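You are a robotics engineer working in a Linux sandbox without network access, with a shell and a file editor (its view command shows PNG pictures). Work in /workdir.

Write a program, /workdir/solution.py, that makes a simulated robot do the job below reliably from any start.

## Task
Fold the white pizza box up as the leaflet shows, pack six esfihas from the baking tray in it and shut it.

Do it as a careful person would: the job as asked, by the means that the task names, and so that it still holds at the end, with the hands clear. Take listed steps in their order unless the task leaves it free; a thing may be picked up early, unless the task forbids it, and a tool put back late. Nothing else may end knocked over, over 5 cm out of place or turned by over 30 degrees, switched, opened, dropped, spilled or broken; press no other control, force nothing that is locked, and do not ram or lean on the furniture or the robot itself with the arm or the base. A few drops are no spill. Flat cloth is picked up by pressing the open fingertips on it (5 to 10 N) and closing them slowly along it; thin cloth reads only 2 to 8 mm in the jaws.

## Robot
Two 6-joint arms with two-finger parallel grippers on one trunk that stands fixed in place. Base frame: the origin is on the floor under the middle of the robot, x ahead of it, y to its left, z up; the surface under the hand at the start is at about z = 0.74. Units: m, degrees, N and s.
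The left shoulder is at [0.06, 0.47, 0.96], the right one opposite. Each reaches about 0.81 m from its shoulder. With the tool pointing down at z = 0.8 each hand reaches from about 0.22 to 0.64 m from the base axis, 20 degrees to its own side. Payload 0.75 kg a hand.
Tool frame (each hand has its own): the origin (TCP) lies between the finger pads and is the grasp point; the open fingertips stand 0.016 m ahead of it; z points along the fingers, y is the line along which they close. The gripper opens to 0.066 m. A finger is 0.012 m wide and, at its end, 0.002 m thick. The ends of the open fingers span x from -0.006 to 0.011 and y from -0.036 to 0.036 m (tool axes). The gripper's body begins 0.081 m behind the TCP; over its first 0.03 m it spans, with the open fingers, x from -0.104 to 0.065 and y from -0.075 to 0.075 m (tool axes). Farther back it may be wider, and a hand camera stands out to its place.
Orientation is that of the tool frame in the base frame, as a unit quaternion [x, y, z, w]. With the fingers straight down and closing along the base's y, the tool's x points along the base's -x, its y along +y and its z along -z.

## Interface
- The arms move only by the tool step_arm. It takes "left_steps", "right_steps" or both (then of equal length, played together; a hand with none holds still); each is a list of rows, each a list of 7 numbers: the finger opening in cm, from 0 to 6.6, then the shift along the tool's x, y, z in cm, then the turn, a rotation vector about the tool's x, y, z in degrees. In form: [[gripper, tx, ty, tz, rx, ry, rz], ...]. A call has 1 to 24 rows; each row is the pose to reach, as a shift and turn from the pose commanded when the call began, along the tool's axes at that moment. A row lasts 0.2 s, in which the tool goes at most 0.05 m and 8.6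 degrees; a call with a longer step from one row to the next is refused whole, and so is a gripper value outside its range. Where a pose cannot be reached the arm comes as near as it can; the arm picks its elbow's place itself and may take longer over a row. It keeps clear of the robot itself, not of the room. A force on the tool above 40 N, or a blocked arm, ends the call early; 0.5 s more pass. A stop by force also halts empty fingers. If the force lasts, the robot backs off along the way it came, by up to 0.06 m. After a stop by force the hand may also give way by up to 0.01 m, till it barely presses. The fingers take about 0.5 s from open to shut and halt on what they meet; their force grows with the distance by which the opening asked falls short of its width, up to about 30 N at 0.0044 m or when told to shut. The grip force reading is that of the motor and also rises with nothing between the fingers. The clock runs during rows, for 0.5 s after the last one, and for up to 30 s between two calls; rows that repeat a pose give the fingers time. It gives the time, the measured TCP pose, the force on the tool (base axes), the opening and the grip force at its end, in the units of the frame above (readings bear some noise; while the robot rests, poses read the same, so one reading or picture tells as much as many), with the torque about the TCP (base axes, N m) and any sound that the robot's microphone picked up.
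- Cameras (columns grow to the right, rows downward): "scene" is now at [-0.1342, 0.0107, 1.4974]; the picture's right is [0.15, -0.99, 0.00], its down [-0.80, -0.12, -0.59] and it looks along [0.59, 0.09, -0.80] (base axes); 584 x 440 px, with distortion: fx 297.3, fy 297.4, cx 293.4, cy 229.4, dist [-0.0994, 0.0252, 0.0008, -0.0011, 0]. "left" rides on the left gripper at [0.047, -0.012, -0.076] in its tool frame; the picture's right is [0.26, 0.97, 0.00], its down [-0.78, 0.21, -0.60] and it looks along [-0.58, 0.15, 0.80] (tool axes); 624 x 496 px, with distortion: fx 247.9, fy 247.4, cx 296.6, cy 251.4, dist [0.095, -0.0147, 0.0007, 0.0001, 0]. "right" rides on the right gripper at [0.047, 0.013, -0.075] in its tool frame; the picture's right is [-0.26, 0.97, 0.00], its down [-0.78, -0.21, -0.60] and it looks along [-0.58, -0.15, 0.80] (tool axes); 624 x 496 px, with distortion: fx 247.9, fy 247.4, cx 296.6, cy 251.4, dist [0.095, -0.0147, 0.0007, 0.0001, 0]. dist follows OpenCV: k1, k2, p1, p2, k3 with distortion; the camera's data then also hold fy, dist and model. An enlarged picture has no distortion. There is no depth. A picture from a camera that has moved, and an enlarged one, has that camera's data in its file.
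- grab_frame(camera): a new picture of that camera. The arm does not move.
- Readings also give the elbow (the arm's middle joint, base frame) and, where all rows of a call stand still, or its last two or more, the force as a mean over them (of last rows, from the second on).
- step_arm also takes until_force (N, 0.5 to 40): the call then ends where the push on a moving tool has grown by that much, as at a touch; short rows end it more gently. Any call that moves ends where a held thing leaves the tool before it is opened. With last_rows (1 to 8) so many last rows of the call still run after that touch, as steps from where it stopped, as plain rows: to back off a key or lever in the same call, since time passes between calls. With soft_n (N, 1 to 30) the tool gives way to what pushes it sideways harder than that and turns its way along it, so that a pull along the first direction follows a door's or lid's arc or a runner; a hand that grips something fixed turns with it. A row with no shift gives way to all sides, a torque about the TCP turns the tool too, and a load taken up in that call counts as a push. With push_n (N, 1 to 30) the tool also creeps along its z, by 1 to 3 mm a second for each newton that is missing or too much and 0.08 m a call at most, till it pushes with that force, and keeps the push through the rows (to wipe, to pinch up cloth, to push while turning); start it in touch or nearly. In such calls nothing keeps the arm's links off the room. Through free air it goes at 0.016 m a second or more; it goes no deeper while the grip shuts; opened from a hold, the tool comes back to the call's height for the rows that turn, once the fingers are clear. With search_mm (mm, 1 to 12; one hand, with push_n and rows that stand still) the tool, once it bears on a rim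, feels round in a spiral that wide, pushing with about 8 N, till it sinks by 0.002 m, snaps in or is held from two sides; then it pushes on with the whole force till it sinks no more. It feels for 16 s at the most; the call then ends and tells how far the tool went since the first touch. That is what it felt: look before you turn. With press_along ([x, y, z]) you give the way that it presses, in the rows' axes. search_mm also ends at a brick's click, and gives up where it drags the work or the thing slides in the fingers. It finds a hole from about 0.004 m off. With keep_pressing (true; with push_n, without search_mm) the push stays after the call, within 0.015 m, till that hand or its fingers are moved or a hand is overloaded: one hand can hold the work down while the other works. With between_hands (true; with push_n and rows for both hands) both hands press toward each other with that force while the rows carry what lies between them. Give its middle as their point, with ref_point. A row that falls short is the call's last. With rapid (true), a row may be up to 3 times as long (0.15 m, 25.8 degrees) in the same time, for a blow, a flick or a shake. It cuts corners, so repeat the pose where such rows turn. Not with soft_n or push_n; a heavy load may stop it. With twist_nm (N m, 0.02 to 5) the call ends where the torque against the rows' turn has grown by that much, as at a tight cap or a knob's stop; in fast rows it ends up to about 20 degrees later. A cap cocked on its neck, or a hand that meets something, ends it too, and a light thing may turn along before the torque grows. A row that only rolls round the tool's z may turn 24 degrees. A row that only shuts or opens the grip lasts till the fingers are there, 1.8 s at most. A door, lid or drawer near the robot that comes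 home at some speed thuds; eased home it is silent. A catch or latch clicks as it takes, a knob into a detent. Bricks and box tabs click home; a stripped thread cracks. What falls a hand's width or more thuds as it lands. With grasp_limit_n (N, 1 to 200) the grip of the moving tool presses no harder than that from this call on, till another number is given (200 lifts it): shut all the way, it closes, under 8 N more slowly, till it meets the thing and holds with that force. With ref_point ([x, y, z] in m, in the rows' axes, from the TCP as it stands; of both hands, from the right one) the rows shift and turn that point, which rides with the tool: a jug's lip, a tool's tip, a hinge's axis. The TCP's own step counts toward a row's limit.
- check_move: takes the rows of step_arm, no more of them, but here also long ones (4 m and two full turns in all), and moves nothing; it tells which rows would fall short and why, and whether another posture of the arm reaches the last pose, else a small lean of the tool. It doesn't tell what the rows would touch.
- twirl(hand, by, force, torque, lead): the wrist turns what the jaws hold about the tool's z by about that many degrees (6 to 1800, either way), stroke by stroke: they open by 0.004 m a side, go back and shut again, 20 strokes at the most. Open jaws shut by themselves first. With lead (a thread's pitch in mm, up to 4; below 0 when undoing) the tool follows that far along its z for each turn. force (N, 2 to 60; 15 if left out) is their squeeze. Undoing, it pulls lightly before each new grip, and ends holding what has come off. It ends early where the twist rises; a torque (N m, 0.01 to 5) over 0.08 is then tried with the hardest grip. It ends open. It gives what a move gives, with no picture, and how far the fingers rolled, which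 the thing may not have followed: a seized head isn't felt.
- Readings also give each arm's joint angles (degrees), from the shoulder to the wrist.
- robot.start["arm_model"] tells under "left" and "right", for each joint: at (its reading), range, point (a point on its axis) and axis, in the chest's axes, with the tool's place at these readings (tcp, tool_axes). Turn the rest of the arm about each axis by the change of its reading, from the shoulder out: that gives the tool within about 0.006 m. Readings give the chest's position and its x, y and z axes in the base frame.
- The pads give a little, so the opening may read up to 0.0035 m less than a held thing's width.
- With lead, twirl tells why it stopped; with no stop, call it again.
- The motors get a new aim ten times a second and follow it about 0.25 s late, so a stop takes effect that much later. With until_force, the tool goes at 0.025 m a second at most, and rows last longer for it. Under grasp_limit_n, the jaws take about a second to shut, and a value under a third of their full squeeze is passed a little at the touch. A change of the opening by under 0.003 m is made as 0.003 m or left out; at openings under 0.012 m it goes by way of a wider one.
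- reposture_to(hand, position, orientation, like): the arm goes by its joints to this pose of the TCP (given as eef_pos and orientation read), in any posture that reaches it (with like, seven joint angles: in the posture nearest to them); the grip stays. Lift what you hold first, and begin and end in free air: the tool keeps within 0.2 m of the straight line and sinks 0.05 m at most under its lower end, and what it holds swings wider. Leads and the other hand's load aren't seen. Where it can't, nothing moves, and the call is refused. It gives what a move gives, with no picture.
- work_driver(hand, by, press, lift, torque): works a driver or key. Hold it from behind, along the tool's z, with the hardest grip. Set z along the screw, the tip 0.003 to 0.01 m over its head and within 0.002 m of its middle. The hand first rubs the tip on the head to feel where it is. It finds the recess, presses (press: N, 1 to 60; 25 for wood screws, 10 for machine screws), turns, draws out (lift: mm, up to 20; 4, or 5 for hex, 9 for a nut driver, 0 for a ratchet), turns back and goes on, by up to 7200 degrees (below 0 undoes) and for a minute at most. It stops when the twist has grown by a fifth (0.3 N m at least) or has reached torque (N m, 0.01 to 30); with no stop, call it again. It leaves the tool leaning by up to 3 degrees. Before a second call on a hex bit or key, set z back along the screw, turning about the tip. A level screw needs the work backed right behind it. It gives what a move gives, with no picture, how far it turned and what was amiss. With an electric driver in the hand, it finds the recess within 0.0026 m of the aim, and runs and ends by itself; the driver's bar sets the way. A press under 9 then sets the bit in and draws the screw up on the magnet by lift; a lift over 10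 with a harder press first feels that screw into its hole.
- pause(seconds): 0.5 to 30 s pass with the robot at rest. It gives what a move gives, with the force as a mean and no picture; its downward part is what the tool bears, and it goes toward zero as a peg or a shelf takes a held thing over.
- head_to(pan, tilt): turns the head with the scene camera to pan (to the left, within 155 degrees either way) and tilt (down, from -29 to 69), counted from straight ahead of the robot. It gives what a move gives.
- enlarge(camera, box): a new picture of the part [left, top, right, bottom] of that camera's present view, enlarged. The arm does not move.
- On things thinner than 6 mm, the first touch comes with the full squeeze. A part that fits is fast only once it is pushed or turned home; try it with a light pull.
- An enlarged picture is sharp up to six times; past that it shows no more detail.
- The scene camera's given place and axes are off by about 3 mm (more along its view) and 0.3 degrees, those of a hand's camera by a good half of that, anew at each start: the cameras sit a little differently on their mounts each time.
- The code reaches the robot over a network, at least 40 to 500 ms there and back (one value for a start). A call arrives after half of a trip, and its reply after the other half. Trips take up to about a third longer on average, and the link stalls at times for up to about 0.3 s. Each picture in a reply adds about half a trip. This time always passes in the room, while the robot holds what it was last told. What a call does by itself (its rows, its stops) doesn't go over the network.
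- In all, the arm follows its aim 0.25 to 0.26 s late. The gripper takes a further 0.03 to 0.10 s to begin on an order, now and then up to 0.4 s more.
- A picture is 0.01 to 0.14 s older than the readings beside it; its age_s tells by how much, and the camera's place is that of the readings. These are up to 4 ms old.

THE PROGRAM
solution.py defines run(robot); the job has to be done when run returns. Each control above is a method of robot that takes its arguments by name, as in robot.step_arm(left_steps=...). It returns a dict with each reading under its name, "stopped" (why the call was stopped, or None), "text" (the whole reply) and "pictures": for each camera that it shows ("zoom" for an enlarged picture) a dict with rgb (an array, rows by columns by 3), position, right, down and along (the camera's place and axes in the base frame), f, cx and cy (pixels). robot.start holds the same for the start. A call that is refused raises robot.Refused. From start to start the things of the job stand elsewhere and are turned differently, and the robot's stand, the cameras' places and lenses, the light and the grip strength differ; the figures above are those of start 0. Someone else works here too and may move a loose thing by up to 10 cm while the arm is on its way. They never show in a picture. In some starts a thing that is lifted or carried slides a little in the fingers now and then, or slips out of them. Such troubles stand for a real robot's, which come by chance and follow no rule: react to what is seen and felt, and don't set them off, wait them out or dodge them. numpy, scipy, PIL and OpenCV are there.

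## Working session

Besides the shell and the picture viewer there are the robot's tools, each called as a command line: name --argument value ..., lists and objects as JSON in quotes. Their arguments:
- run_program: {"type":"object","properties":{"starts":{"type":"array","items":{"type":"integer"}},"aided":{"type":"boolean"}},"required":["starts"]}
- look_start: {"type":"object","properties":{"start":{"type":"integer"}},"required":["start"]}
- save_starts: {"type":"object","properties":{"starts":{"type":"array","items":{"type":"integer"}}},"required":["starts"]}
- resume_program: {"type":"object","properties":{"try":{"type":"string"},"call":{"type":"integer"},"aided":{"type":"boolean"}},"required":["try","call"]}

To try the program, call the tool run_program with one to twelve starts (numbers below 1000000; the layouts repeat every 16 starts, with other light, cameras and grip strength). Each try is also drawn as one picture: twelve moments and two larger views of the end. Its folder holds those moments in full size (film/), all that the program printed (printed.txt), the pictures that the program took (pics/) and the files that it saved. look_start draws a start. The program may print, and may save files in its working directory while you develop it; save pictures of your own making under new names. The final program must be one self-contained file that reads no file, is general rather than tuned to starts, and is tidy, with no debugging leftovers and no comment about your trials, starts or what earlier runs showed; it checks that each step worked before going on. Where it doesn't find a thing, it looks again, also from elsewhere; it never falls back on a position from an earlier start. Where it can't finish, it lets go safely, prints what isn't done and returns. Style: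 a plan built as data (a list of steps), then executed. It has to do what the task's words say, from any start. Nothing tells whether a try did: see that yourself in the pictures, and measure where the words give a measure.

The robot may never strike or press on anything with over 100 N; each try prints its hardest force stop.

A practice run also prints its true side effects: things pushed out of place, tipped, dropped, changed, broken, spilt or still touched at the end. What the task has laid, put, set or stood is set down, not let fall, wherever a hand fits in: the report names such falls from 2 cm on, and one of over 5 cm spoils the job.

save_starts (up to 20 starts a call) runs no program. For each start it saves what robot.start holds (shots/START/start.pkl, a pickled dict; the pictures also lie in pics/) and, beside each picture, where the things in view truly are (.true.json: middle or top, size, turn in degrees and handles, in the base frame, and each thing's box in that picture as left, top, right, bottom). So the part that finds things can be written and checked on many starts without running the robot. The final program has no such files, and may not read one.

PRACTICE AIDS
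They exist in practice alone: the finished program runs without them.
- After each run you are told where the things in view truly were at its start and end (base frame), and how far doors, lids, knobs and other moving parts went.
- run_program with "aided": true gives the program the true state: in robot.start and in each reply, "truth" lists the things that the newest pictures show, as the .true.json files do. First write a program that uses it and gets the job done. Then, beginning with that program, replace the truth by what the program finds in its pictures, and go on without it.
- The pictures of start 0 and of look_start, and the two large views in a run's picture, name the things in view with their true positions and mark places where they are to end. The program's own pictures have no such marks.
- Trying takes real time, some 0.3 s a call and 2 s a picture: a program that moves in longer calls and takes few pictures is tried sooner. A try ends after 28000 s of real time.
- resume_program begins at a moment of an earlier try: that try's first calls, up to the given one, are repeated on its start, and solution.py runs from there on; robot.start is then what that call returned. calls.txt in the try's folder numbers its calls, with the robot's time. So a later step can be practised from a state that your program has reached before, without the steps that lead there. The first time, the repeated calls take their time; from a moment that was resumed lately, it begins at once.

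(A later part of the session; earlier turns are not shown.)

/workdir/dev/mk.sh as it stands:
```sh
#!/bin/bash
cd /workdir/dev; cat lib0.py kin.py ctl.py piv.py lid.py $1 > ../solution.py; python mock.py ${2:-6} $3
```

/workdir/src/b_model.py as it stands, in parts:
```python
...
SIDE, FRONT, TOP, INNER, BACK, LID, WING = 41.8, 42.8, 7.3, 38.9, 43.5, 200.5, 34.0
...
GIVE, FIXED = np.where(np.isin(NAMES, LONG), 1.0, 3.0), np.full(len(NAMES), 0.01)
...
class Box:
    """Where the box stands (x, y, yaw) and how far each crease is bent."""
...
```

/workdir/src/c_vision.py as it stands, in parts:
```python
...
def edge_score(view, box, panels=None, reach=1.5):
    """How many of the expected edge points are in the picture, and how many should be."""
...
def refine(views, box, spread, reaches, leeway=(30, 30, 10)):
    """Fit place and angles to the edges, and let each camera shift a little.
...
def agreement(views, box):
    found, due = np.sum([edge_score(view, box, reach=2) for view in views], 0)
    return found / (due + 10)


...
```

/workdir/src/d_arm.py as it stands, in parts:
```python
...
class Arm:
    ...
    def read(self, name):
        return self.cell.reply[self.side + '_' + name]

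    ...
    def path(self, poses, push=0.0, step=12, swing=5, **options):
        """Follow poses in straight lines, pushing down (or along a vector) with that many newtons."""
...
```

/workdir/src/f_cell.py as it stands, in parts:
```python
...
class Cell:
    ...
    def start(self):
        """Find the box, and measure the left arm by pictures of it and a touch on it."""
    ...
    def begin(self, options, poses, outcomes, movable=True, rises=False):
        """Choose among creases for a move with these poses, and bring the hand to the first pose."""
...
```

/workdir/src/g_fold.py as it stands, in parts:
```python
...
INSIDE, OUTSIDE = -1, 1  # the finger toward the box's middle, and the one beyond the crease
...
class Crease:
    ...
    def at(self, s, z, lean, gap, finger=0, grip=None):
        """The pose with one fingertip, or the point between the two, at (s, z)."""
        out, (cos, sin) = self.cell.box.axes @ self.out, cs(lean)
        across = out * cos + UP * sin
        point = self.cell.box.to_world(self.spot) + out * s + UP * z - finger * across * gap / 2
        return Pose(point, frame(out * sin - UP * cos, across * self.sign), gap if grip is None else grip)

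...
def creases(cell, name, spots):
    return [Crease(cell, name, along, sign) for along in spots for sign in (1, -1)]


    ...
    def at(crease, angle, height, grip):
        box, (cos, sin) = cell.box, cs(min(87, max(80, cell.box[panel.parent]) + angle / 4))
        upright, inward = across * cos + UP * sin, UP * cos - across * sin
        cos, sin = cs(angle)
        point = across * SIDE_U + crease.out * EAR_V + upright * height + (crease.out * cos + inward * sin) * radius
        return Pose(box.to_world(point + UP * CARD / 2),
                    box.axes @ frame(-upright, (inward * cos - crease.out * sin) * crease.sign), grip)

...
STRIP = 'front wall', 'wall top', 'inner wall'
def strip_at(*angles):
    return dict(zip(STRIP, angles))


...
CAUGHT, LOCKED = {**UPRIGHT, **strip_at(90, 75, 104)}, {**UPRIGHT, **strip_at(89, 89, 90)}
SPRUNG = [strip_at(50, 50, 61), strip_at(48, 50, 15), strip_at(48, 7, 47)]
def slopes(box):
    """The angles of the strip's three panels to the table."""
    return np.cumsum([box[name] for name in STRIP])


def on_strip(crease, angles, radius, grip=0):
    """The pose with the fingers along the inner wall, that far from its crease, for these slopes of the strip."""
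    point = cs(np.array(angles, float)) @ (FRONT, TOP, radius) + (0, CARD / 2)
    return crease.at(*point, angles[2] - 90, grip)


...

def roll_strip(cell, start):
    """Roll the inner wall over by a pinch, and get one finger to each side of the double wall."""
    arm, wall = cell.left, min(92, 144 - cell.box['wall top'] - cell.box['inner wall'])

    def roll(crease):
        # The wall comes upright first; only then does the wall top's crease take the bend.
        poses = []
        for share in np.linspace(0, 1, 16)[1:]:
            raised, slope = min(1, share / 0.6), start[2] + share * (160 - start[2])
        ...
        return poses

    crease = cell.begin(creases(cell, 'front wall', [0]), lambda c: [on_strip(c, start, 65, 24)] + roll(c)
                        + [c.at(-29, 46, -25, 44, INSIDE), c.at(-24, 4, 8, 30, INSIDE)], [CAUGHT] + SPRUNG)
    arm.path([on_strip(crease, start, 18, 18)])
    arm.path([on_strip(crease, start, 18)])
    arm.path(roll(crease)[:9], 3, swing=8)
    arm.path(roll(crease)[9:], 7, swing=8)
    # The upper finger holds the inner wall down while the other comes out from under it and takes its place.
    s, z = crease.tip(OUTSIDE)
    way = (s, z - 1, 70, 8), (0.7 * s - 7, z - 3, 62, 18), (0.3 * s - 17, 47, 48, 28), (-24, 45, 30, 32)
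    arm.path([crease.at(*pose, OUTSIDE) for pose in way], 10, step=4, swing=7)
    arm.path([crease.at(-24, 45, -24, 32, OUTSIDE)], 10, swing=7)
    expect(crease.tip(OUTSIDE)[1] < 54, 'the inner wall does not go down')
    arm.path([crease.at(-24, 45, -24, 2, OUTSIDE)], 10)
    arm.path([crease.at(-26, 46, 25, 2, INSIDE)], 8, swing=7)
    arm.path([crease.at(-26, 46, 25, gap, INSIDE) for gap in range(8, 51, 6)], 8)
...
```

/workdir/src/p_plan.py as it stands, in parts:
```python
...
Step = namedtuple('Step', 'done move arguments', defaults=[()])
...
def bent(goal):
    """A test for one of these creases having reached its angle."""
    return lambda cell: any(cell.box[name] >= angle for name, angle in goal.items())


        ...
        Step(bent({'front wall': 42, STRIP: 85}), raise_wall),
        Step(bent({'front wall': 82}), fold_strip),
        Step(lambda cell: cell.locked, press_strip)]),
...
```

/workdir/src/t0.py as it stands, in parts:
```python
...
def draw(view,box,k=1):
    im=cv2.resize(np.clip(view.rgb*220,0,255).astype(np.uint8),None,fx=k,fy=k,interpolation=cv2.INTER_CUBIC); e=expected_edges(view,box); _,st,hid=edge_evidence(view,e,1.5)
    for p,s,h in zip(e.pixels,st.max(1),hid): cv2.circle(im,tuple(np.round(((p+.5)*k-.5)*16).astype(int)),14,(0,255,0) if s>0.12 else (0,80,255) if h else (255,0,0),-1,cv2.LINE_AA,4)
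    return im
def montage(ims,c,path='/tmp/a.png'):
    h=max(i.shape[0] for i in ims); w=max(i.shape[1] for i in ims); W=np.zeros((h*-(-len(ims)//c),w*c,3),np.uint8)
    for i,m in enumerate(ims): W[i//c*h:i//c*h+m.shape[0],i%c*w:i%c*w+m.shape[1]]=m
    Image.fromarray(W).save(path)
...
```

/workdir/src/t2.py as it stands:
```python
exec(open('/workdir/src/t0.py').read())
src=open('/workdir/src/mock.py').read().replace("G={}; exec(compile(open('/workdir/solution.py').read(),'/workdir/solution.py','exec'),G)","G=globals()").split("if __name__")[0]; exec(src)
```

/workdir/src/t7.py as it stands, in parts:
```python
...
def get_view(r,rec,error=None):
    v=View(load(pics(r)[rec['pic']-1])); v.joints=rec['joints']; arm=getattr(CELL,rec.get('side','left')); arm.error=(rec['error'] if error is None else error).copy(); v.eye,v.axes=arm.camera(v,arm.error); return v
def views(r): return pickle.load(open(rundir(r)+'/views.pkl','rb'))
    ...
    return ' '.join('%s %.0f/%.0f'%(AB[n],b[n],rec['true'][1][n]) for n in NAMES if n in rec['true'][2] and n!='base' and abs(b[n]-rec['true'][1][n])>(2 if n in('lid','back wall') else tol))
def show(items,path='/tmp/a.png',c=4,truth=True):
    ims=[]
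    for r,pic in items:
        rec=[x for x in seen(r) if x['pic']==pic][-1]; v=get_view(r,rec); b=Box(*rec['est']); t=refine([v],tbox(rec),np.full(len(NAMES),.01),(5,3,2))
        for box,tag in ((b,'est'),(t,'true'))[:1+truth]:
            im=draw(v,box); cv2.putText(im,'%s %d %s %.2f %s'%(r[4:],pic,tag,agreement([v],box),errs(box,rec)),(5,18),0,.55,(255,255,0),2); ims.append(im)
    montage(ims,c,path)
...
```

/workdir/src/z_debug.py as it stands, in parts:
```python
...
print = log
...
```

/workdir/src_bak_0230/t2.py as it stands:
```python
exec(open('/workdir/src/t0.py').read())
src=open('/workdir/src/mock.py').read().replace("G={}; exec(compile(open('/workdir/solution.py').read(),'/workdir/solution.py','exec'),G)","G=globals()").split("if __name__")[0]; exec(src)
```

```bash
cd /workdir/runs; ls -d 094*; for s in 0 1 7 10 12; do echo "=== $s"; awk '/^STEP fold_strip/{c++} c==1' 094_start$s/log.txt | head -24 | cut -c1-190; done
```

```text
094_start0
094_start1
094_start10
094_start12
094_start3
094_start7
=== 0
STEP fold_strip call 498 real 805
 confirm left False 501 pic 89 t 964 place 364 418 1 d 2.1 1.1 -0.2  BAD wt -1/3
   502 fingers l @ 3 -179 93 e 1 1 3 F -4 5 1 g 66.0 0N  box 361 417 1  
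 LOOK 505 pic 90 t 969 place 363 419 1 d 1.6 1.8 -0.3  BAD wt -1/3
 hover fw 0 -106 -1 +1 507 pic 90 t 972 place 363 419 1 d 1.6 1.8 -0.3  BAD wt -1/3
   508 roll_strip l @ -0 -150 53 e -1 -0 0 F 1 -2 2 g 18.2 0N  box 361 417 1  
   509 roll_strip l @ -1 -149 52 e -1 1 -1 F -5 5 2 g 2.0 30N  box 362 417 1  
   510 roll_strip l @ -1 -98 66 e -2 1 -1 F 1 0 6 g 2.0 30N fw=91 nfe=93 wt=12 iw=12 ffe=93 box 363 422 0  
   511 roll_strip l @ 0 -85 56 e -0 -1 1 F -5 -0 19 g 2.0 30N nfe=98 wt=29 iw=38 fs=76 ffe=99 box 363 421 0  
   512 roll_strip l @ 0 -73 43 e -0 -3 6 F -8 3 21 g 33.3 4N ns=79 nfe=93 wt=27 iw=69 fs=79 ffe=94 box 363 421 0  
   513 roll_strip l @ 1 -73 54 e 0 -3 3 F -8 3 20 g 30.4 0N ns=80 iw=82 fs=81 box 363 421 0  
   514 roll_strip l @ 1 -83 45 e 1 5 -1 F -5 6 17 g 0.0 0N iw=87 box 363 425 0  
   515 roll_strip l @ 1 -85 43 e -1 3 -3 F 4 0 7 g 1.7 0N fw=88 nfe=89 wt=28 iw=90 ffe=89 box 362 425 0  
   516 roll_strip l @ 2 -97 53 e -2 3 -4 F 1 1 -0 g 50.2 0N ns=82 fw=85 wt=26 iw=88 box 361 416 -1  
   517 roll_strip l @ 2 -97 33 e -4 3 -3 F -5 4 5 g 50.5 1N  box 360 415 -1  
   518 clamp_strip l @ -0 -95 34 e -3 2 1 F -2 1 3 g 32.3 1N ns=84 fw=87 iw=98 fs=83 box 361 420 0  ['stopped in row 5 (left hand): the held thing left the tool; the commanded pose is now th
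   519 clamp_strip l @ 0 -95 31 e -3 1 -1 F -1 0 3 g 26.1 5N fw=90 nfe=90 iw=111 ffe=90 box 361 419 0  ['stopped in row 4 (left hand): the held thing left the tool; the commanded pose is now
   520 clamp_strip l @ -0 -95 31 e -3 0 -1 F 4 -3 -0 g 25.7 4N  box 361 419 0  
   521 clamp_strip l @ 2 -98 11 e -2 -2 -1 F 2 -2 4 g 28.1 3N ns=86 wt=34 iw=119 fs=86 box 360 418 0  
   522 clamp_strip l @ 2 -101 10 e 1 2 1 F -5 3 5 g 18.8 24N wt=40 iw=125 box 361 418 1 1 
   523 fingers l @ 3 -104 10 e 1 -1 1 F -4 3 4 g 13.2 26N wt=50 box 361 418 1 1 
   524 clamp_strip l @ 2 -105 5 e -3 0 -0 F 1 -2 17 g 12.5 14N wt=56 iw=122 box 359 420 0  
   525 clamp_strip l @ 2 -105 6 e -3 0 0 F -5 2 17 g 12.5 9N  box 359 420 0  
   526 clamp_strip l @ 2 -105 6 e -3 0 0 F 3 -1 11 g 12.9 6N  box 359 420 0  
=== 1
STEP fold_strip call 453 real 691
 hover fw 0 -106 -1 +1 456 pic 80 t 812 place 419 483 3 d -0.9 0.7 0.1  BAD wt -1/2
   457 roll_strip l @ -2 -150 53 e -1 1 1 F 1 -2 2 g 18.4 0N  box 420 483 3  
   458 roll_strip l @ -2 -151 53 e -1 0 0 F -4 4 4 g 1.7 33N  box 421 483 3  
   459 roll_strip l @ -3 -97 66 e -1 1 -1 F 1 0 5 g 1.7 33N ffe=93 fw=91 wt=12 iw=12 nfe=93 box 421 487 3  
   460 roll_strip l @ -2 -82 54 e 0 3 -1 F -7 1 16 g 1.7 33N fs=78 ffe=110 fw=94 wt=50 iw=16 ns=78 nfe=110 box 421 487 3  
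   461 roll_strip l @ -1 -70 41 e 1 2 4 F -1 3 14 g 32.5 3N fs=85 ffe=104 fw=91 wt=70 ns=85 nfe=104 box 421 487 3  
   462 roll_strip l @ -1 -71 51 e 1 -0 -1 F -4 2 11 g 30.8 0N fs=91 ffe=102 wt=90 iw=14 ns=91 nfe=102 box 421 487 3  
   463 roll_strip l @ -2 -80 41 e -0 4 -4 F -4 5 8 g 0.4 0N fs=90 ffe=89 fw=87 wt=95 ns=90 nfe=89 box 421 486 3  
   464 roll_strip l @ -0 -78 42 e -2 4 -5 F 1 1 6 g 0.9 0N iw=13 box 419 484 2  
   465 roll_strip l @ -0 -93 52 e -2 3 -5 F -0 2 -2 g 49.8 0N fw=86 wt=94 iw=11 box 420 477 2  
   466 roll_strip l @ 0 -94 32 e -2 2 -5 F -5 4 4 g 50.2 2N wt=92 iw=12 box 419 476 2  
   467 clamp_strip l @ -2 -96 33 e -2 -2 0 F 4 -2 4 g 28.1 3N fw=88 wt=98 iw=31 box 419 482 3  
   468 clamp_strip l @ -1 -97 12 e -2 -1 0 F -1 -0 16 g 28.9 8N fw=89 wt=97 iw=60 box 418 483 3  
   469 clamp_strip l @ -1 -105 13 e 3 2 3 F -7 3 9 g 11.4 33N fw=91 wt=71 iw=110 box 421 487 4  
   470 fingers l @ -1 -105 13 e 3 2 3 F -7 3 9 g 11.4 33N  box 421 487 4  
   471 clamp_strip l @ -1 -105 7 e 3 2 0 F 4 0 17 g 13.1 14N wt=80 iw=100 box 421 487 4  ['heard: click, click']
   472 clamp_strip l @ -2 -105 6 e 2 2 -1 F -2 2 9 g 12.3 6N  box 421 487 4  
   473 clamp_strip l @ -2 -105 6 e 2 2 -1 F 0 2 4 g 12.3 6N  box 421 487 4  
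   474 clamp_strip l @ -2 -106 6 e 1 1 -1 F 5 0 -1 g 12.5 4N  box 421 487 4  
   475 fingers l @ -1 -112 8 e 2 -2 1 F -1 -2 4 g 30.2 0N iw=99 box 420 490 4  
   476 clamp_strip l @ -4 -118 14 e -0 -1 0 F -1 1 -3 g 65.9 0N  box 420 499 4  
   477 clamp_strip l @ -3 -116 98 e 1 1 -1 F -0 -1 -4 g 65.9 0N  box 420 499 4  
 LOOK 482 pic 82 t 858 place 418 499 4 d -2.0 0.7 -0.3 fw=87 wt=90 iw=106 ns=90 nfe=86 fs=91 ffe=86 BAD iw 106/99 nfe 86/90 wt 90/80 ffe 86/90
=== 7
STEP fold_strip call 520 real 784
 hover fw 0 -106 -1 +1 523 pic 93 t 914 place 377 443 1 d 0.9 1.0 0.8  BAD wt 0/4
   524 roll_strip l @ 3 -151 53 e -0 -0 1 F 2 -2 3 g 17.8 0N  box 376 442 -0  
   525 roll_strip l @ 3 -151 53 e -1 0 1 F -6 4 2 g 1.9 26N  box 376 443 -0  
   526 roll_strip l @ 0 -96 68 e -0 1 0 F 2 -0 6 g 1.9 26N fw=90 ffe=92 wt=14 iw=12 nfe=92 box 378 445 -0  
   527 roll_strip l @ 2 -82 56 e 1 2 1 F -6 -0 17 g 1.9 26N fs=76 fw=92 ffe=103 wt=36 iw=32 ns=78 nfe=99 box 378 445 -0  
   528 roll_strip l @ 1 -70 41 e 2 0 4 F -1 2 14 g 32.9 3N fs=80 fw=90 ffe=94 wt=31 iw=71 ns=80 nfe=93 box 379 445 -0  
   529 roll_strip l @ 1 -72 52 e 2 -2 1 F -4 2 17 g 30.3 0N fs=82 iw=83 ns=81 box 379 445 -0  
   530 roll_strip l @ 2 -88 46 e 1 5 0 F -4 7 15 g 0.7 0N fw=89 ffe=91 wt=33 iw=87 nfe=91 box 377 455 -0  
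   531 roll_strip l @ 3 -87 45 e 0 4 -2 F 0 2 10 g 3.0 1N fw=86 ffe=89 nfe=89 box 377 453 -1  
   532 roll_strip l @ 3 -96 52 e -2 3 -5 F -2 2 -3 g 50.0 0N wt=30 iw=85 box 375 439 -1  
   533 roll_strip l @ 3 -98 33 e -3 1 -4 F -5 5 5 g 50.3 1N  box 374 438 -1  
   534 clamp_strip l @ 3 -94 34 e -1 1 1 F 0 0 2 g 32.2 0N iw=92 box 375 442 -0  ['stopped in row 5 (left hand): the held thing left the tool; the commanded pose is now the measured one']
   535 clamp_strip l @ 2 -93 32 e -1 2 -0 F -1 2 0 g 32.6 4N fw=88 iw=96 box 375 442 -0  ['stopped in row 1 (left hand): the held thing left the tool; the commanded pose is now the measured 
   536 clamp_strip l @ 2 -94 33 e -2 0 0 F 5 -2 3 g 28.5 7N fs=83 fw=89 ffe=90 iw=105 ns=83 nfe=90 box 375 442 -0  
   537 clamp_strip l @ 4 -95 20 e 1 -0 8 F -1 -1 3 g 28.1 6N fs=85 wt=38 iw=112 ns=85 box 375 441 -0  ['stopped in row 6 (left hand): the held thing left the tool; the commanded pose is now 
   538 clamp_strip l @ 4 -96 11 e 0 -2 -0 F 4 -3 9 g 28.5 6N wt=36 iw=115 box 375 441 -0  
   539 clamp_strip l @ 4 -101 11 e 2 2 1 F -5 2 4 g 17.8 23N fs=87 wt=42 iw=124 ns=87 box 375 442 1 1 
   540 fingers l @ 4 -102 11 e 2 1 1 F -4 2 4 g 16.3 18N wt=46 box 375 442 1 1 
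   541 fingers l @ 5 -97 11 e 2 0 1 F 1 -0 0 g 30.7 9N fw=88 wt=27 iw=115 box 375 436 -0 1 
   542 clamp_strip l @ 2 -114 13 e -1 -1 1 F -5 3 1 g 65.9 0N fs=80 fw=50 ffe=79 wt=18 iw=71 ns=83 nfe=81 box 375 455 -0  
   543 clamp_strip l @ 2 -112 97 e -1 1 -0 F -2 0 -5 g 65.9 0N  box 375 455 -0  
 LOOK 548 pic 95 t 959 place 374 447 0 d -0.9 -8.3 0.5 fw=59 wt=68 iw=11 ns=80 nfe=93 fs=81 ffe=86 BAD iw 11/71 ffe 86/79 nfe 93/81 fw 59/50 wt 68/18
=== 10
STEP fold_strip call 507 real 741
 hover fw 0 -106 -1 +1 510 pic 89 t 880 place 369 420 0 d -0.1 0.1 -0.5  BAD wt -1/3
   511 roll_strip l @ -2 -152 53 e -1 1 1 F 0 -1 2 g 18.0 0N  box 369 420 1  
   512 roll_strip l @ -3 -152 52 e -1 1 0 F -3 4 2 g 1.8 33N  box 369 421 1  
   513 roll_strip l @ -2 -98 67 e -2 2 -1 F 0 -0 7 g 2.0 34N nfe=93 fw=91 wt=12 iw=12 ffe=92 box 370 425 -0  
   514 roll_strip l @ -1 -86 56 e -0 -0 2 F -5 1 19 g 1.8 33N nfe=98 ns=76 wt=27 iw=42 ffe=97 box 370 424 -0  
   515 roll_strip l @ -2 -75 43 e -0 -2 6 F -2 2 20 g 33.2 4N nfe=92 ns=78 fw=90 wt=24 iw=74 ffe=92 fs=78 box 371 425 -0  
   516 roll_strip l @ -1 -78 56 e 1 -5 4 F -8 3 25 g 30.6 0N nfe=90 ns=80 iw=87 ffe=90 fs=80 box 371 425 -0  
   517 roll_strip l @ -1 -83 46 e 1 4 0 F -4 6 16 g 0.0 0N nfe=92 iw=89 ffe=92 box 371 426 -0  
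   518 roll_strip l @ -1 -82 44 e -1 4 -3 F 2 0 6 g 1.1 0N nfe=89 fw=88 iw=92 ffe=89 box 370 425 -0  
   519 roll_strip l @ -1 -95 52 e -2 3 -4 F -1 2 -2 g 50.6 0N fw=86 wt=23 box 369 415 -0  
   520 roll_strip l @ -0 -96 33 e -4 2 -4 F -4 4 5 g 50.8 1N iw=90 box 368 414 -1  
   521 clamp_strip l @ -0 -96 35 e -3 1 2 F 0 -0 1 g 31.5 1N ns=82 fw=88 iw=100 fs=82 box 367 422 -0  ['stopped in row 5 (left hand): the held thing left the tool; the commanded pose is now 
   522 clamp_strip l @ -0 -95 33 e -3 2 0 F 2 -2 4 g 27.9 10N nfe=91 fw=90 wt=24 iw=110 ffe=91 box 367 422 -0  
   523 clamp_strip l @ 0 -97 29 e -3 1 18 F -0 -1 3 g 23.8 20N ns=84 wt=30 iw=115 fs=84 box 367 422 -0  ['stopped in row 5 (left hand): the held thing left the tool; the commanded pose is no
   524 clamp_strip l @ 2 -98 20 e 1 -2 8 F -4 -1 28 g 28.2 12N wt=34 iw=119 box 368 419 -0  
   525 clamp_strip l @ 1 -99 9 e -6 2 -3 F 2 -1 1 g 27.5 2N ns=86 wt=28 iw=122 fs=86 box 363 424 -0  ['stopped in row 2 (left hand): the held thing left the tool; the commanded pose is now t
   526 clamp_strip l @ 1 -98 8 e -6 2 -4 F 3 -2 7 g 25.5 27N wt=22 iw=127 box 363 424 -0  
   527 clamp_strip l @ 0 -99 10 e -0 2 3 F -5 5 7 g 25.5 28N  box 368 417 1 1 
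   528 fingers l @ 0 -99 10 e 0 2 2 F -4 4 6 g 25.5 28N  box 368 417 1 1 
   529 fingers l @ 1 -111 10 e 2 -2 2 F -2 1 3 g 31.5 12N nfe=86 ns=81 fw=71 wt=17 iw=87 ffe=86 fs=84 box 369 425 1  
   530 clamp_strip l @ 0 -116 12 e 1 -2 2 F -4 3 2 g 65.6 0N nfe=80 fw=50 wt=15 iw=74 ffe=82 box 369 433 1  
   531 clamp_strip l @ 1 -114 96 e 2 1 1 F -0 -0 -3 g 65.6 0N  box 369 433 1  
 LOOK 536 pic 91 t 925 place 368 435 0 d -0.2 1.5 -0.4 fw=49 wt=13 iw=78 ns=81 nfe=75 fs=84 ffe=76 BAD nfe 75/80 ffe 76/82 iw 78/74
=== 12
STEP fold_strip call 457 real 704
 confirm left False 460 pic 85 t 806 place 400 460 2 d 0.6 0.0 -0.1  
   461 fingers l @ 1 -179 93 e 1 1 2 F -3 3 0 g 66.1 0N  box 399 460 2  
 LOOK 464 pic 86 t 810 place 400 459 2 d 1.2 -0.2 -0.2  
 hover fw 0 -106 -1 +1 466 pic 86 t 813 place 400 459 2 d 1.2 -0.2 -0.2  
   467 roll_strip l @ -0 -151 54 e -1 0 1 F 1 -1 2 g 17.7 0N  box 399 460 2  
   468 roll_strip l @ 0 -151 53 e -0 0 -0 F -6 5 2 g 1.7 33N  box 399 460 2  
   469 roll_strip l @ 2 -97 68 e 0 1 0 F 1 1 8 g 2.0 33N fw=91 nfe=94 wt=13 iw=12 ffe=94 box 401 463 -0  
   470 roll_strip l @ 4 -82 55 e 2 3 1 F -6 0 18 g 2.0 33N fw=94 nfe=112 wt=51 iw=15 ns=77 ffe=112 fs=77 box 401 463 -0  
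   471 roll_strip l @ 3 -69 40 e 2 3 3 F 2 4 11 g 32.5 3N fw=91 nfe=106 wt=79 ns=88 ffe=106 fs=88 box 401 463 -0  
   472 roll_strip l @ 3 -71 51 e 2 -0 -0 F -4 2 13 g 30.7 0N fw=90 nfe=103 wt=91 iw=13 ns=92 ffe=103 fs=92 box 401 463 -0  
   473 roll_strip l @ 3 -83 43 e 0 6 -3 F -3 6 8 g 1.4 0N fw=87 nfe=89 wt=97 ns=90 ffe=90 fs=90 box 400 467 -0  
   474 roll_strip l @ 2 -81 43 e -3 4 -3 F 1 2 7 g 2.0 0N wt=95 box 398 464 -0  
   475 roll_strip l @ 2 -97 53 e -3 4 -4 F -0 2 -2 g 49.9 0N iw=11 box 398 457 -0  
   476 roll_strip l @ 2 -98 32 e -3 1 -4 F -6 4 5 g 50.2 1N  box 398 455 -0  
   477 clamp_strip l @ 4 -96 35 e -3 -1 3 F -1 -1 2 g 31.3 0N wt=97 iw=18 box 397 459 -0  ['stopped in row 6 (left hand): the held thing left the tool; the commanded pose is now the measured
   478 clamp_strip l @ 4 -96 32 e -2 -3 -1 F 2 -3 6 g 27.0 1N iw=36 box 397 458 -0  
   479 clamp_strip l @ 5 -99 13 e -2 -4 1 F -0 -3 17 g 28.7 10N fw=89 wt=96 iw=62 box 397 458 -0  
   480 clamp_strip l @ 4 -106 14 e 1 -0 3 F -6 4 14 g 11.6 33N fw=91 wt=71 iw=109 box 399 462 1  
   481 fingers l @ 4 -106 14 e 2 -0 3 F -5 4 13 g 11.6 33N  box 399 462 1  
   482 clamp_strip l @ 4 -106 11 e 2 -0 4 F -1 1 23 g 12.8 14N wt=80 iw=100 box 399 462 1  ['heard: click, click']
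   483 clamp_strip l @ 4 -106 7 e 0 -0 -0 F 2 0 12 g 12.8 7N  box 398 462 1  
   484 clamp_strip l @ 4 -106 7 e 0 -0 -0 F 4 -1 5 g 12.8 7N  box 398 462 1  
   485 clamp_strip l @ 4 -106 7 e -0 0 0 F 3 -1 2 g 12.8 4N  box 398 462 1  
```

```bash
cd /workdir/runs; awk '/^STEP measure_right/{c++} c>=1' 094_start1/log.txt | grep -v "^   " | cut -c1-200 | head -70
```

```text
STEP measure_right call 663 real 1083
 MOVE
 hover fs 102 0 +1 +1 666 pic 116 t 1204 place 349 403 -1 d -0.7 -0.4 -0.8  BAD fw 93/89
 LOOK 675 pic 117 t 1217 place 339 221 -10 d -2.0 -1.2 -0.5  
 STOCK 679 [] 6 true []
STEP measure_right call 679 real 1119
MEASURED right [ 0.6  0.7 -0.7 -2.5  0.6 -0.4 -0.4  0.5 -1.5 -0.6 -0.9 -1.5 -0.3 -0.3  0. ] box [339.1 221.4 -10.2] [341.1 222.6  -9.7]
 LOOK 698 pic 126 t 1267 place 341 223 -10 d -0.5 0.6 -0.4  
 STOCK 702 [] 6 true []
STEP pack_esfiha call 702 real 1159
 PICK left 22 -192 14 4
 confirm left True 715 pic 130 t 1291 place 340 222 -10 d -1.6 -0.2 -0.6  
 LOOK 726 pic 131 t 1304 place 339 221 -10 d -2.5 -1.1 -0.4  
 STOCK 730 [[33, 67]] 5 true [[35, 66, 12]]
STEP pack_esfiha call 730 real 1193
 PICK left 103 -217 14 8
 confirm left True 741 pic 135 t 1326 place 339 221 -10 d -2.4 -1.1 -0.3  
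 LOOK 751 pic 136 t 1338 place 339 221 -10 d -2.4 -1.3 -0.4  BAD fw 93/89
 STOCK 755 [[-42, 62], [33, 65]] 3 true [[35, 67, 12], [-40, 64, 12]]
STEP pack_esfiha call 755 real 1229
 PICK left -0 -268 14 4
again: the esfiha is not in the fingers
 LOOK 771 pic 140 t 1366 place 340 222 -10 d -1.2 -0.5 -0.5  BAD wt 88/91
 STOCK 775 [[-41, 64], [33, 67]] 4 true [[34, 66, 12], [-41, 63, 12]]
STEP pack_esfiha call 775 real 1250
 PICK left 55 -226 14 4
 confirm left False 788 pic 144 t 1389 place 340 222 -10 d -1.2 -0.5 -0.5  BAD wt 88/91
again: the box has moved
 LOOK 801 pic 145 t 1409 place 340 221 -10 d -1.3 -1.4 -0.5  BAD wt 88/91
 STOCK 805 [[-41, 64], [34, 67]] 4 true [[34, 66, 12], [-41, 64, 12]]
STEP pack_esfiha call 805 real 1290
 PICK left 59 -225 14 4
 confirm left False 816 pic 149 t 1430 place 340 221 -10 d -1.3 -1.4 -0.5  BAD wt 88/91
again: the box has moved
 LOOK 829 pic 150 t 1449 place 341 222 -10 d -0.5 -0.9 -0.5  BAD wt 88/91
 STOCK 833 [[-41, 64], [34, 67]] 4 true [[33, 66, 12], [-41, 64, 12]]
STEP pack_esfiha call 833 real 1327
 PICK left 59 -227 14 4
 confirm left False 843 pic 154 t 1470 place 341 222 -10 d -0.5 -0.9 -0.5  BAD wt 88/91
again: the box has moved
 LOOK 856 pic 155 t 1489 place 340 221 -10 d -0.7 -1.3 -0.4  BAD wt 88/91
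 STOCK 860 [[-41, 64], [34, 67]] 4 true [[33, 66, 12], [-41, 64, 12]]
STEP pack_esfiha call 860 real 1365
 PICK left 58 -227 14 4
 confirm left True 870 pic 159 t 1510 place 340 222 -10 d -1.1 -0.9 -0.5  BAD wt 88/91
 LOOK 880 pic 160 t 1522 place 339 222 -10 d -1.8 -0.7 -0.5  BAD wt 88/91
 STOCK 884 [[-41, 64], [33, 67], [45, 2]] 3 true [[35, 66, 12], [-40, 64, 12], [47, 3, 12]]
STEP pack_esfiha call 884 real 1397
 PICK left 178 -247 14 28
 confirm left False 897 pic 164 t 1546 place 339 222 -10 d -1.8 -0.7 -0.5  BAD wt 88/91
again: the box has moved
 LOOK 907 pic 165 t 1565 place 340 222 -10 d -0.8 -0.4 -0.5  BAD wt 88/91
 STOCK 911 [[-41, 64], [34, 67], [45, 2]] 3 true [[34, 66, 12], [-41, 63, 12], [46, 3, 12]]
STEP pack_esfiha call 911 real 1435
 PICK left 176 -247 14 28
 confirm left False 922 pic 169 t 1587 place 340 222 -10 d -0.8 -0.4 -0.5  BAD wt 88/91
again: the box has moved
 LOOK 933 pic 170 t 1606 place 340 222 -10 d -1.1 -0.7 -0.5  BAD wt 87/91
 STOCK 937 [[-41, 64], [34, 67], [45, 2]] 3 true [[34, 66, 12], [-41, 63, 12], [46, 3, 12]]
STEP pack_esfiha call 937 real 1469
 PICK left 177 -248 14 28
 confirm left False 951 pic 174 t 1631 place 340 222 -10 d -1.1 -0.7 -0.5  BAD wt 87/91
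again: the box has moved
 LOOK 961 pic 175 t 1650 place 340 222 -10 d -1.2 -0.8 -0.6  BAD wt 87/91
 STOCK 965 [[-41, 64], [34, 67], [45, 2]] 3 true [[34, 66, 12], [-41, 64, 12], [46, 3, 12]]
STEP pack_esfiha call 965 real 1507
 PICK left 182 -249 14 28
 confirm left False 979 pic 179 t 1675 place 340 222 -10 d -1.2 -0.8 -0.6  BAD wt 87/91
again: the box has moved
 LOOK 992 pic 180 t 1696 place 340 222 -10 d -1.2 -1.0 -0.6  BAD fw 93/89 wt 87/91
```

```bash
cd /workdir/runs; awk '/^STEP measure_right/{c++} c>=1' 094_start12/log.txt | grep -v "^   " | cut -c1-200 | head -50
```

```text
STEP measure_right call 673 real 1092
 MOVE
 hover fs 102 0 +1 +1 676 pic 121 t 1193 place 359 401 -1 d 0.3 -0.4 0.0  
 LOOK 685 pic 122 t 1207 place 337 79 -10 d -0.8 1.6 0.1  
 STOCK 689 [] 6 true []
STEP measure_right call 689 real 1124
MEASURED right [-1.  -0.4  0.5  1.1  1.9  0.7 -4.9  3.7 -1.9 -0.3 -0.1  0.5 -0.3 -0.5  0. ] box [337.5  79.3 -10.2] [338.2  77.7 -10.3]
 LOOK 711 pic 131 t 1252 place 338 78 -10 d -0.2 0.5 0.3  
 STOCK 715 [] 6 true []
STEP pack_esfiha call 715 real 1158
 PICK right 138 -169 14 28
again: the esfiha is not in the fingers
 LOOK 731 pic 135 t 1280 place 338 78 -10 d -0.1 0.6 0.3  
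 STOCK 735 [] 6 true []
STEP pack_esfiha call 735 real 1183
 PICK right 120 -200 14 28
 confirm right False 745 pic 139 t 1300 place 338 78 -10 d -0.1 0.6 0.3  
again: the box has moved
 LOOK 756 pic 140 t 1319 place 338 78 -10 d -0.6 0.4 0.3  
 STOCK 760 [] 6 true []
STEP pack_esfiha call 760 real 1223
 PICK right 122 -198 14 28
 confirm right False 770 pic 144 t 1338 place 338 78 -10 d -0.6 0.4 0.3  
again: the box has moved
 LOOK 781 pic 145 t 1357 place 338 78 -10 d -0.3 0.5 0.3  
 STOCK 785 [] 6 true []
STEP pack_esfiha call 785 real 1261
 PICK right 127 -194 14 28
 confirm right True 795 pic 149 t 1377 place 337 79 -10 d -1.2 1.4 0.2  
 LOOK 808 pic 150 t 1394 place 335 79 -10 d 0.2 0.0 -0.1  
 STOCK 812 [[-43, 65]] 5 true [[-43, 63, 12]]
STEP pack_esfiha call 812 real 1296
 PICK left -43 65 14 4
 confirm left True 825 pic 154 t 1414 place 335 79 -11 d 0.5 1.2 -0.4  
 LOOK 837 pic 155 t 1428 place 338 78 -11 d -1.3 0.6 -0.5  BAD fw 94/89
 STOCK 841 [[31, 63]] 5 true [[31, 62, 12]]
STEP pack_esfiha call 841 real 1327
 PICK right 213 -207 14 28
 confirm right False 854 pic 159 t 1450 place 338 78 -11 d -1.3 0.6 -0.5  
again: the box has moved
 LOOK 868 pic 160 t 1472 place 340 78 -11 d 0.4 0.4 -0.3  
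 STOCK 872 [[31, 63]] 5 true [[30, 62, 12]]
STEP pack_esfiha call 872 real 1369
 PICK right 212 -208 14 28
 confirm right False 885 pic 164 t 1494 place 340 78 -11 d 0.4 0.4 -0.3  
again: the box has moved
 LOOK 899 pic 165 t 1516 place 340 78 -11 d 0.4 0.6 -0.3  
 STOCK 903 [[31, 63]] 5 true [[30, 62, 12]]
STEP pack_esfiha call 903 real 1412
 PICK right 216 -206 14 28
```

```bash
cd /workdir/src; cat > /tmp/s1.py <<'E'
exec(open('/workdir/src/t7.py').read())
ims=[]
for r,ps in (('094_start1',(130,144,164,139)),('094_start12',(139,149,159,134))):
    V={x['pic']:x for x in views(r)}
    for p in ps:
        if p not in V: print('no',p); continue
        rec=V[p]; v=get_view(r,rec); b=Box(rec['place'],rec['angles'])
        f=refine([v],b,GIVE/2,(10,6,3,2),leeway=(2,2,.5)); s=edge_score(v,f,reach=2)
        im=draw(v,f); cv2.putText(im,'%s %d %.2f %.0f/%.0f'%(r[4:],p,agreement([v],f),*s),(5,18),0,.55,(255,255,0),2); ims.append(im)
montage(ims,4,'/tmp/a.png')
E
python3 /tmp/s1.py; grep -B9 "not in the fingers" ../runs/094_start1/log.txt ../runs/094_start12/log.txt | cut -c18-200
```

```text
no 130
no 144
no 164
no 139
1/log.txt-STEP pack_esfiha call 755 real 1229
1/log.txt- PICK left -0 -268 14 4
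1/log.txt-   759 come_down l @ -3 -271 29 e 0 1 -0 F 0 -1 2 g 65.7 0N  box 341 223 -10  
1/log.txt-   760 settle l @ -4 -271 27 e -0 1 -2 F -4 10 2 g 65.7 0N  box 341 223 -10  
1/log.txt-   761 settle l @ -4 -271 29 e -1 1 -0 F 5 -12 -3 g 65.7 0N  box 341 223 -10  
1/log.txt-   762 come_down l @ -4 -271 14 e -1 1 -1 F -1 3 3 g 65.7 0N  box 341 223 -10  
1/log.txt-   763 come_down l @ -2 -274 8 e 1 -2 7 F -5 11 8 g 65.5 0N  box 341 223 -10  
1/log.txt-   764 pick_up l @ -3 -271 8 e -0 1 0 F 3 -6 -4 g 65.7 0N  box 341 223 -10  
1/log.txt-   765 fingers l @ -4 -269 9 e -0 3 1 F 1 -2 -3 g 0.0 11N  box 341 223 -10  
1/log.txt:again: the esfiha is not in the fingers

12/log.txt- STOCK 715 [] 6 true []
12/log.txt-STEP pack_esfiha call 715 real 1158
12/log.txt- PICK right 138 -169 14 28
12/log.txt-   719 come_down r @ 131 -161 31 e -0 1 1 F 1 2 2 g 66.1 0N  box 338 78 -10  
12/log.txt-   720 settle r @ 132 -162 31 e 1 -0 -0 F 0 1 3 g 66.1 0N  box 338 78 -10  
12/log.txt-   721 come_down r @ 131 -162 18 e -0 0 2 F -5 -5 5 g 66.1 0N  box 338 78 -10  
12/log.txt-   722 come_down r @ 133 -159 8 e 2 3 5 F -6 -7 10 g 66.1 0N  box 338 78 -10  
12/log.txt-   723 pick_up r @ 131 -162 9 e -0 0 0 F 7 4 -5 g 66.1 0N  box 338 78 -10  
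12/log.txt-   724 fingers r @ 130 -163 9 e -1 -1 1 F 6 5 -4 g 0.0 26N  box 338 78 -10  
12/log.txt:again: the esfiha is not in the fingers
```

View /tmp/a.png

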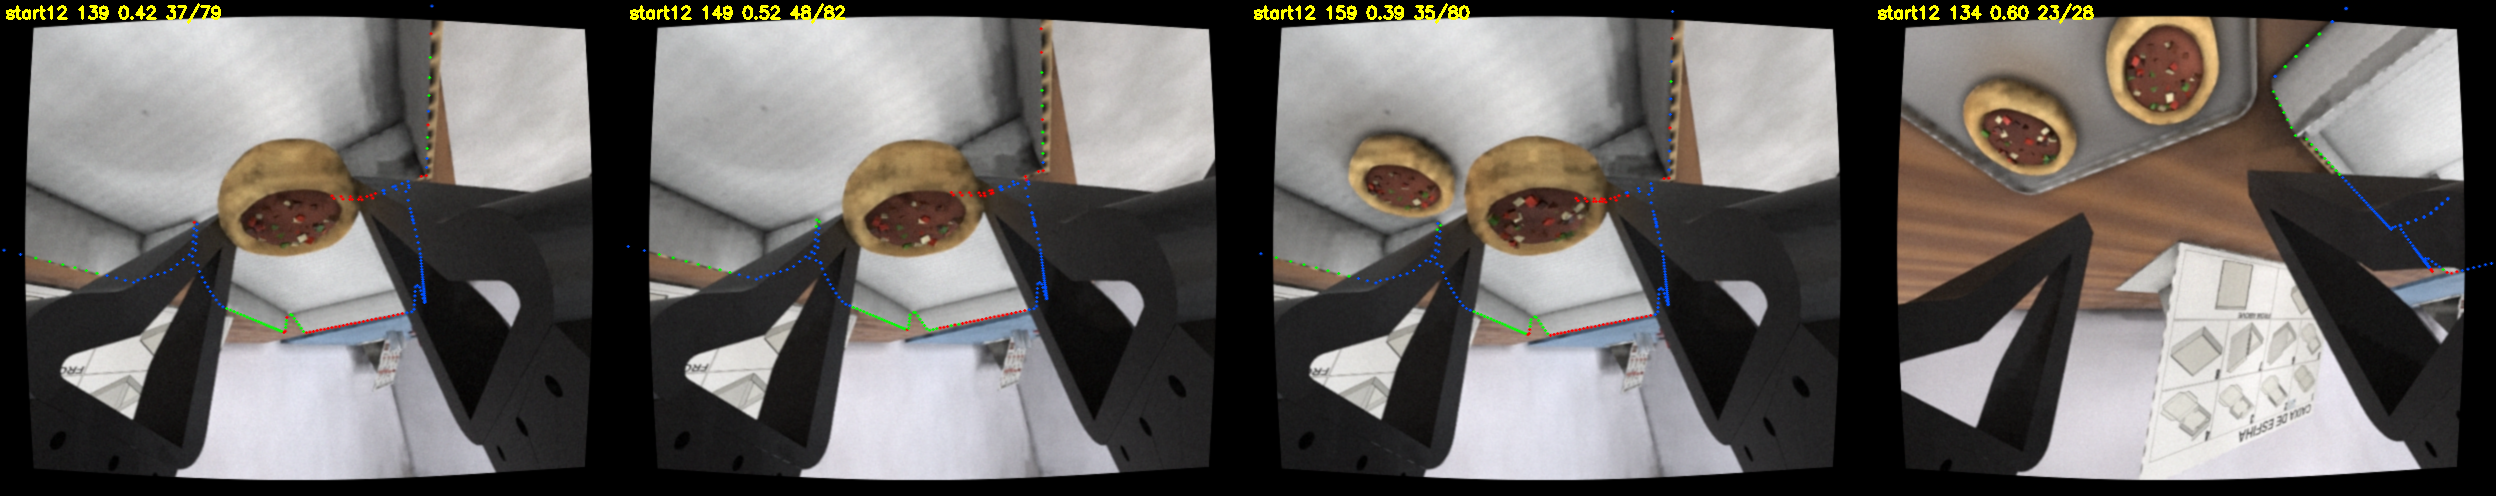

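```bash
cd /workdir/src; python3 - <<'E'
s=open('g_fold.py').read()
old=s[s.index("def roll_strip(cell, start):"):s.index("    # The upper finger holds the inner wall down")]
new='''def rolling(crease, start, radius, end):
    """Poses that roll the pinched strip to this slope; the wall comes upright before the wall top takes the bend."""
    wall, poses = min(92, 144 - start[2] + start[0]), []
    for share in np.linspace(0, 1, 16):
        raised, slope = min(1, share / 0.6), start[2] + share * (end - start[2])
        top = slope - (start[2] - start[1] + 8 * raised) * (radius > 0)
        poses.append(on_strip(crease, (start[0] + raised * (wall - start[0]), top, slope), radius))
    return poses


def pinch_and_roll(cell, start, radius, end, outcomes, later=lambda crease: []):
    arm = cell.left
    crease = cell.begin(creases(cell, 'front wall', [0]),
                        lambda c: [on_strip(c, start, 65, 24)] + rolling(c, start, radius, end) + later(c), outcomes)
    roll = rolling(crease, start, radius, end)
    arm.path([roll[0]._replace(grip=18), roll[0]])
    arm.path(roll[1:10], 3, swing=8)
    arm.path(roll[10:], 7, swing=8)
    return crease


def crease_top(cell):
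    """Start the wall top's crease: the pinching fingers reach past the inner wall's crease and keep that straight."""
    rest, radius = np.array([50, 80, 80]), -TOP / 2
    crease = pinch_and_roll(cell, slopes(cell.box), radius, 156, [strip_at(50, 28, 0)])
    cell.left.path([on_strip(crease, angles, radius) for angles in np.linspace((90, 146, 146), rest, 8)], 2, swing=8)
    cell.left.path([on_strip(crease, rest, radius, 18)])
    cell.left.path([on_strip(crease, rest, 65, 18)])


def roll_strip(cell, start):
    """Roll the inner wall over by a pinch, and get one finger to each side of the double wall."""
    arm = cell.left
    crease = pinch_and_roll(cell, start, 18, 160, [CAUGHT] + SPRUNG,
                            lambda c: [c.at(-29, 46, -25, 44, INSIDE), c.at(-24, 4, 8, 30, INSIDE)])
'''
s=s.replace(old,new); open('g_fold.py','w').write(s)
s=open('p_plan.py').read()
s=s.replace("""        Step(bent({'front wall': 82}), fold_strip),""","""        Step(bent({STRIP: 66}), crease_top),
        Step(bent({'front wall': 82}), fold_strip),""")
open('p_plan.py','w').write(s)
E
echo "CFG['stop']='rock'" > cfg.py; ./mk.sh z_debug.py; cat mk.sh
```

```text
#!/bin/bash
# mk.sh [extra files]: builds solution.py from the parts, plus extras (debug)
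cd /workdir/src; cat [a-r]_*.py "$@" > ../solution.py; python -c "compile(open('../solution.py').read(),'s','exec')"
```

resume_program --try "085_start5" --call 459 --aided true

```text
start 5: the program ran to its end; ended at 906 s after 57 calls; force stops 0; side effects: none; picture: runs/095_start5/film.png
truly, at the start (base frame, m): white pizza box middle [0.481, 0.239, 0.741], turned -4.0 degrees; esfiha middle [0.495, -0.109, 0.753], turned -127.0 degrees; white pizza box inside top [0.481, 0.241, 0.743], turned -4.0 degrees; esfiha middle [0.576, -0.273, 0.753], turned 123.0 degrees; esfiha middle [0.511, -0.224, 0.753], turned 23.0 degrees; esfiha middle [0.446, -0.175, 0.753], turned -77.0 degrees; esfiha middle [0.56, -0.159, 0.753], turned -27.0 degrees; esfiha middle [0.626, -0.208, 0.753], turned 73.0 degrees; white pizza box left front ear middle [0.35, 0.117, 0.741], turned to 0.0 degrees (shut 90.0, open 0.0); baking tray middle [0.536, -0.191, 0.744], turned -127.0 degrees; white pizza box wall top middle [0.471, 0.086, 0.741], turned to 0.0 degrees (shut 90.0, open 0.0); white pizza box inner wall middle [0.469, 0.062, 0.741], turned to 0.0 degrees (shut 90.0, open 0.0); white pizza box front wall middle [0.473, 0.111, 0.741], turned to -0.0 degrees (shut 90.0, open 0.0); white pizza box left side middle [0.358, 0.247, 0.741], turned to 0.0 degrees (shut 90.0, open 0.0); white pizza box right front ear middle [0.595, 0.101, 0.741], turned to 0.0 degrees (shut 90.0, open 0.0); white pizza box left back ear middle [0.366, 0.374, 0.741], turned to 0.0 degrees (shut 90.0, open 0.0)
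truly, at the end (base frame, m): white pizza box middle [0.374, 0.453, 0.742], turned 0.0 degrees; esfiha middle [0.495, -0.109, 0.753], turned -127.0 degrees; esfiha middle [0.576, -0.273, 0.753], turned 123.0 degrees; esfiha middle [0.511, -0.224, 0.753], turned 23.0 degrees; esfiha middle [0.446, -0.175, 0.753], turned -77.0 degrees; esfiha middle [0.56, -0.159, 0.753], turned -27.0 degrees; esfiha middle [0.626, -0.208, 0.753], turned 73.0 degrees; white pizza box wall top middle [0.375, 0.35, 0.785], turned to 89.4 degrees (shut 90.0, open 0.0); white pizza box inner wall middle [0.375, 0.354, 0.764], turned to 89.6 degrees (shut 90.0, open 0.0); white pizza box front wall middle [0.375, 0.347, 0.763], turned to 89.3 degrees (shut 90.0, open 0.0); white pizza box left side middle [0.272, 0.453, 0.763], turned to 89.0 degrees (shut 90.0, open 0.0); white pizza box right side middle [0.476, 0.454, 0.763], turned to 89.0 degrees (shut 90.0, open 0.0); leaflet middle [0.81, 0.273, 0.873], turned -78.0 degrees
truly, parts that move: white pizza box left front ear turns from 90 (shut) to 0 (open) degrees: 0 at the start, 0 to 112.8 on the way, 89.5 at the end; white pizza box wall top turns from 90 (shut) to 0 (open) degrees: 0 at the start, 0 to 94.7 on the way, 89.4 at the end; white pizza box inner wall turns from 90 (shut) to 0 (open) degrees: 0 at the start, 0 to 110.3 on the way, 89.6 at the end; white pizza box front wall turns from 90 (shut) to 0 (open) degrees: -0 at the start, -0 to 94.5 on the way, 89.3 at the end; white pizza box left side turns from 90 (shut) to 0 (open) degrees: 0 at the start, 0 to 90 on the way, 89 at the end; white pizza box right front ear turns from 90 (shut) to 0 (open) degrees: 0 at the start, 0 to 112.7 on the way, 89.5 at the end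; white pizza box left back ear turns from 90 (shut) to 0 (open) degrees: 0 at the start, 0 to 85.5 on the way, 85.4 at the end; white pizza box right side turns from 90 (shut) to 0 (open) degrees: 73.6 at the start, 73.6 to 90 on the way, 89 at the end
stopped calls 55 real 119 iw=90 wt=89 fw=89 nfe=90 ffe=90 ns=89 fs=89 nbe=85 fbe=85
```

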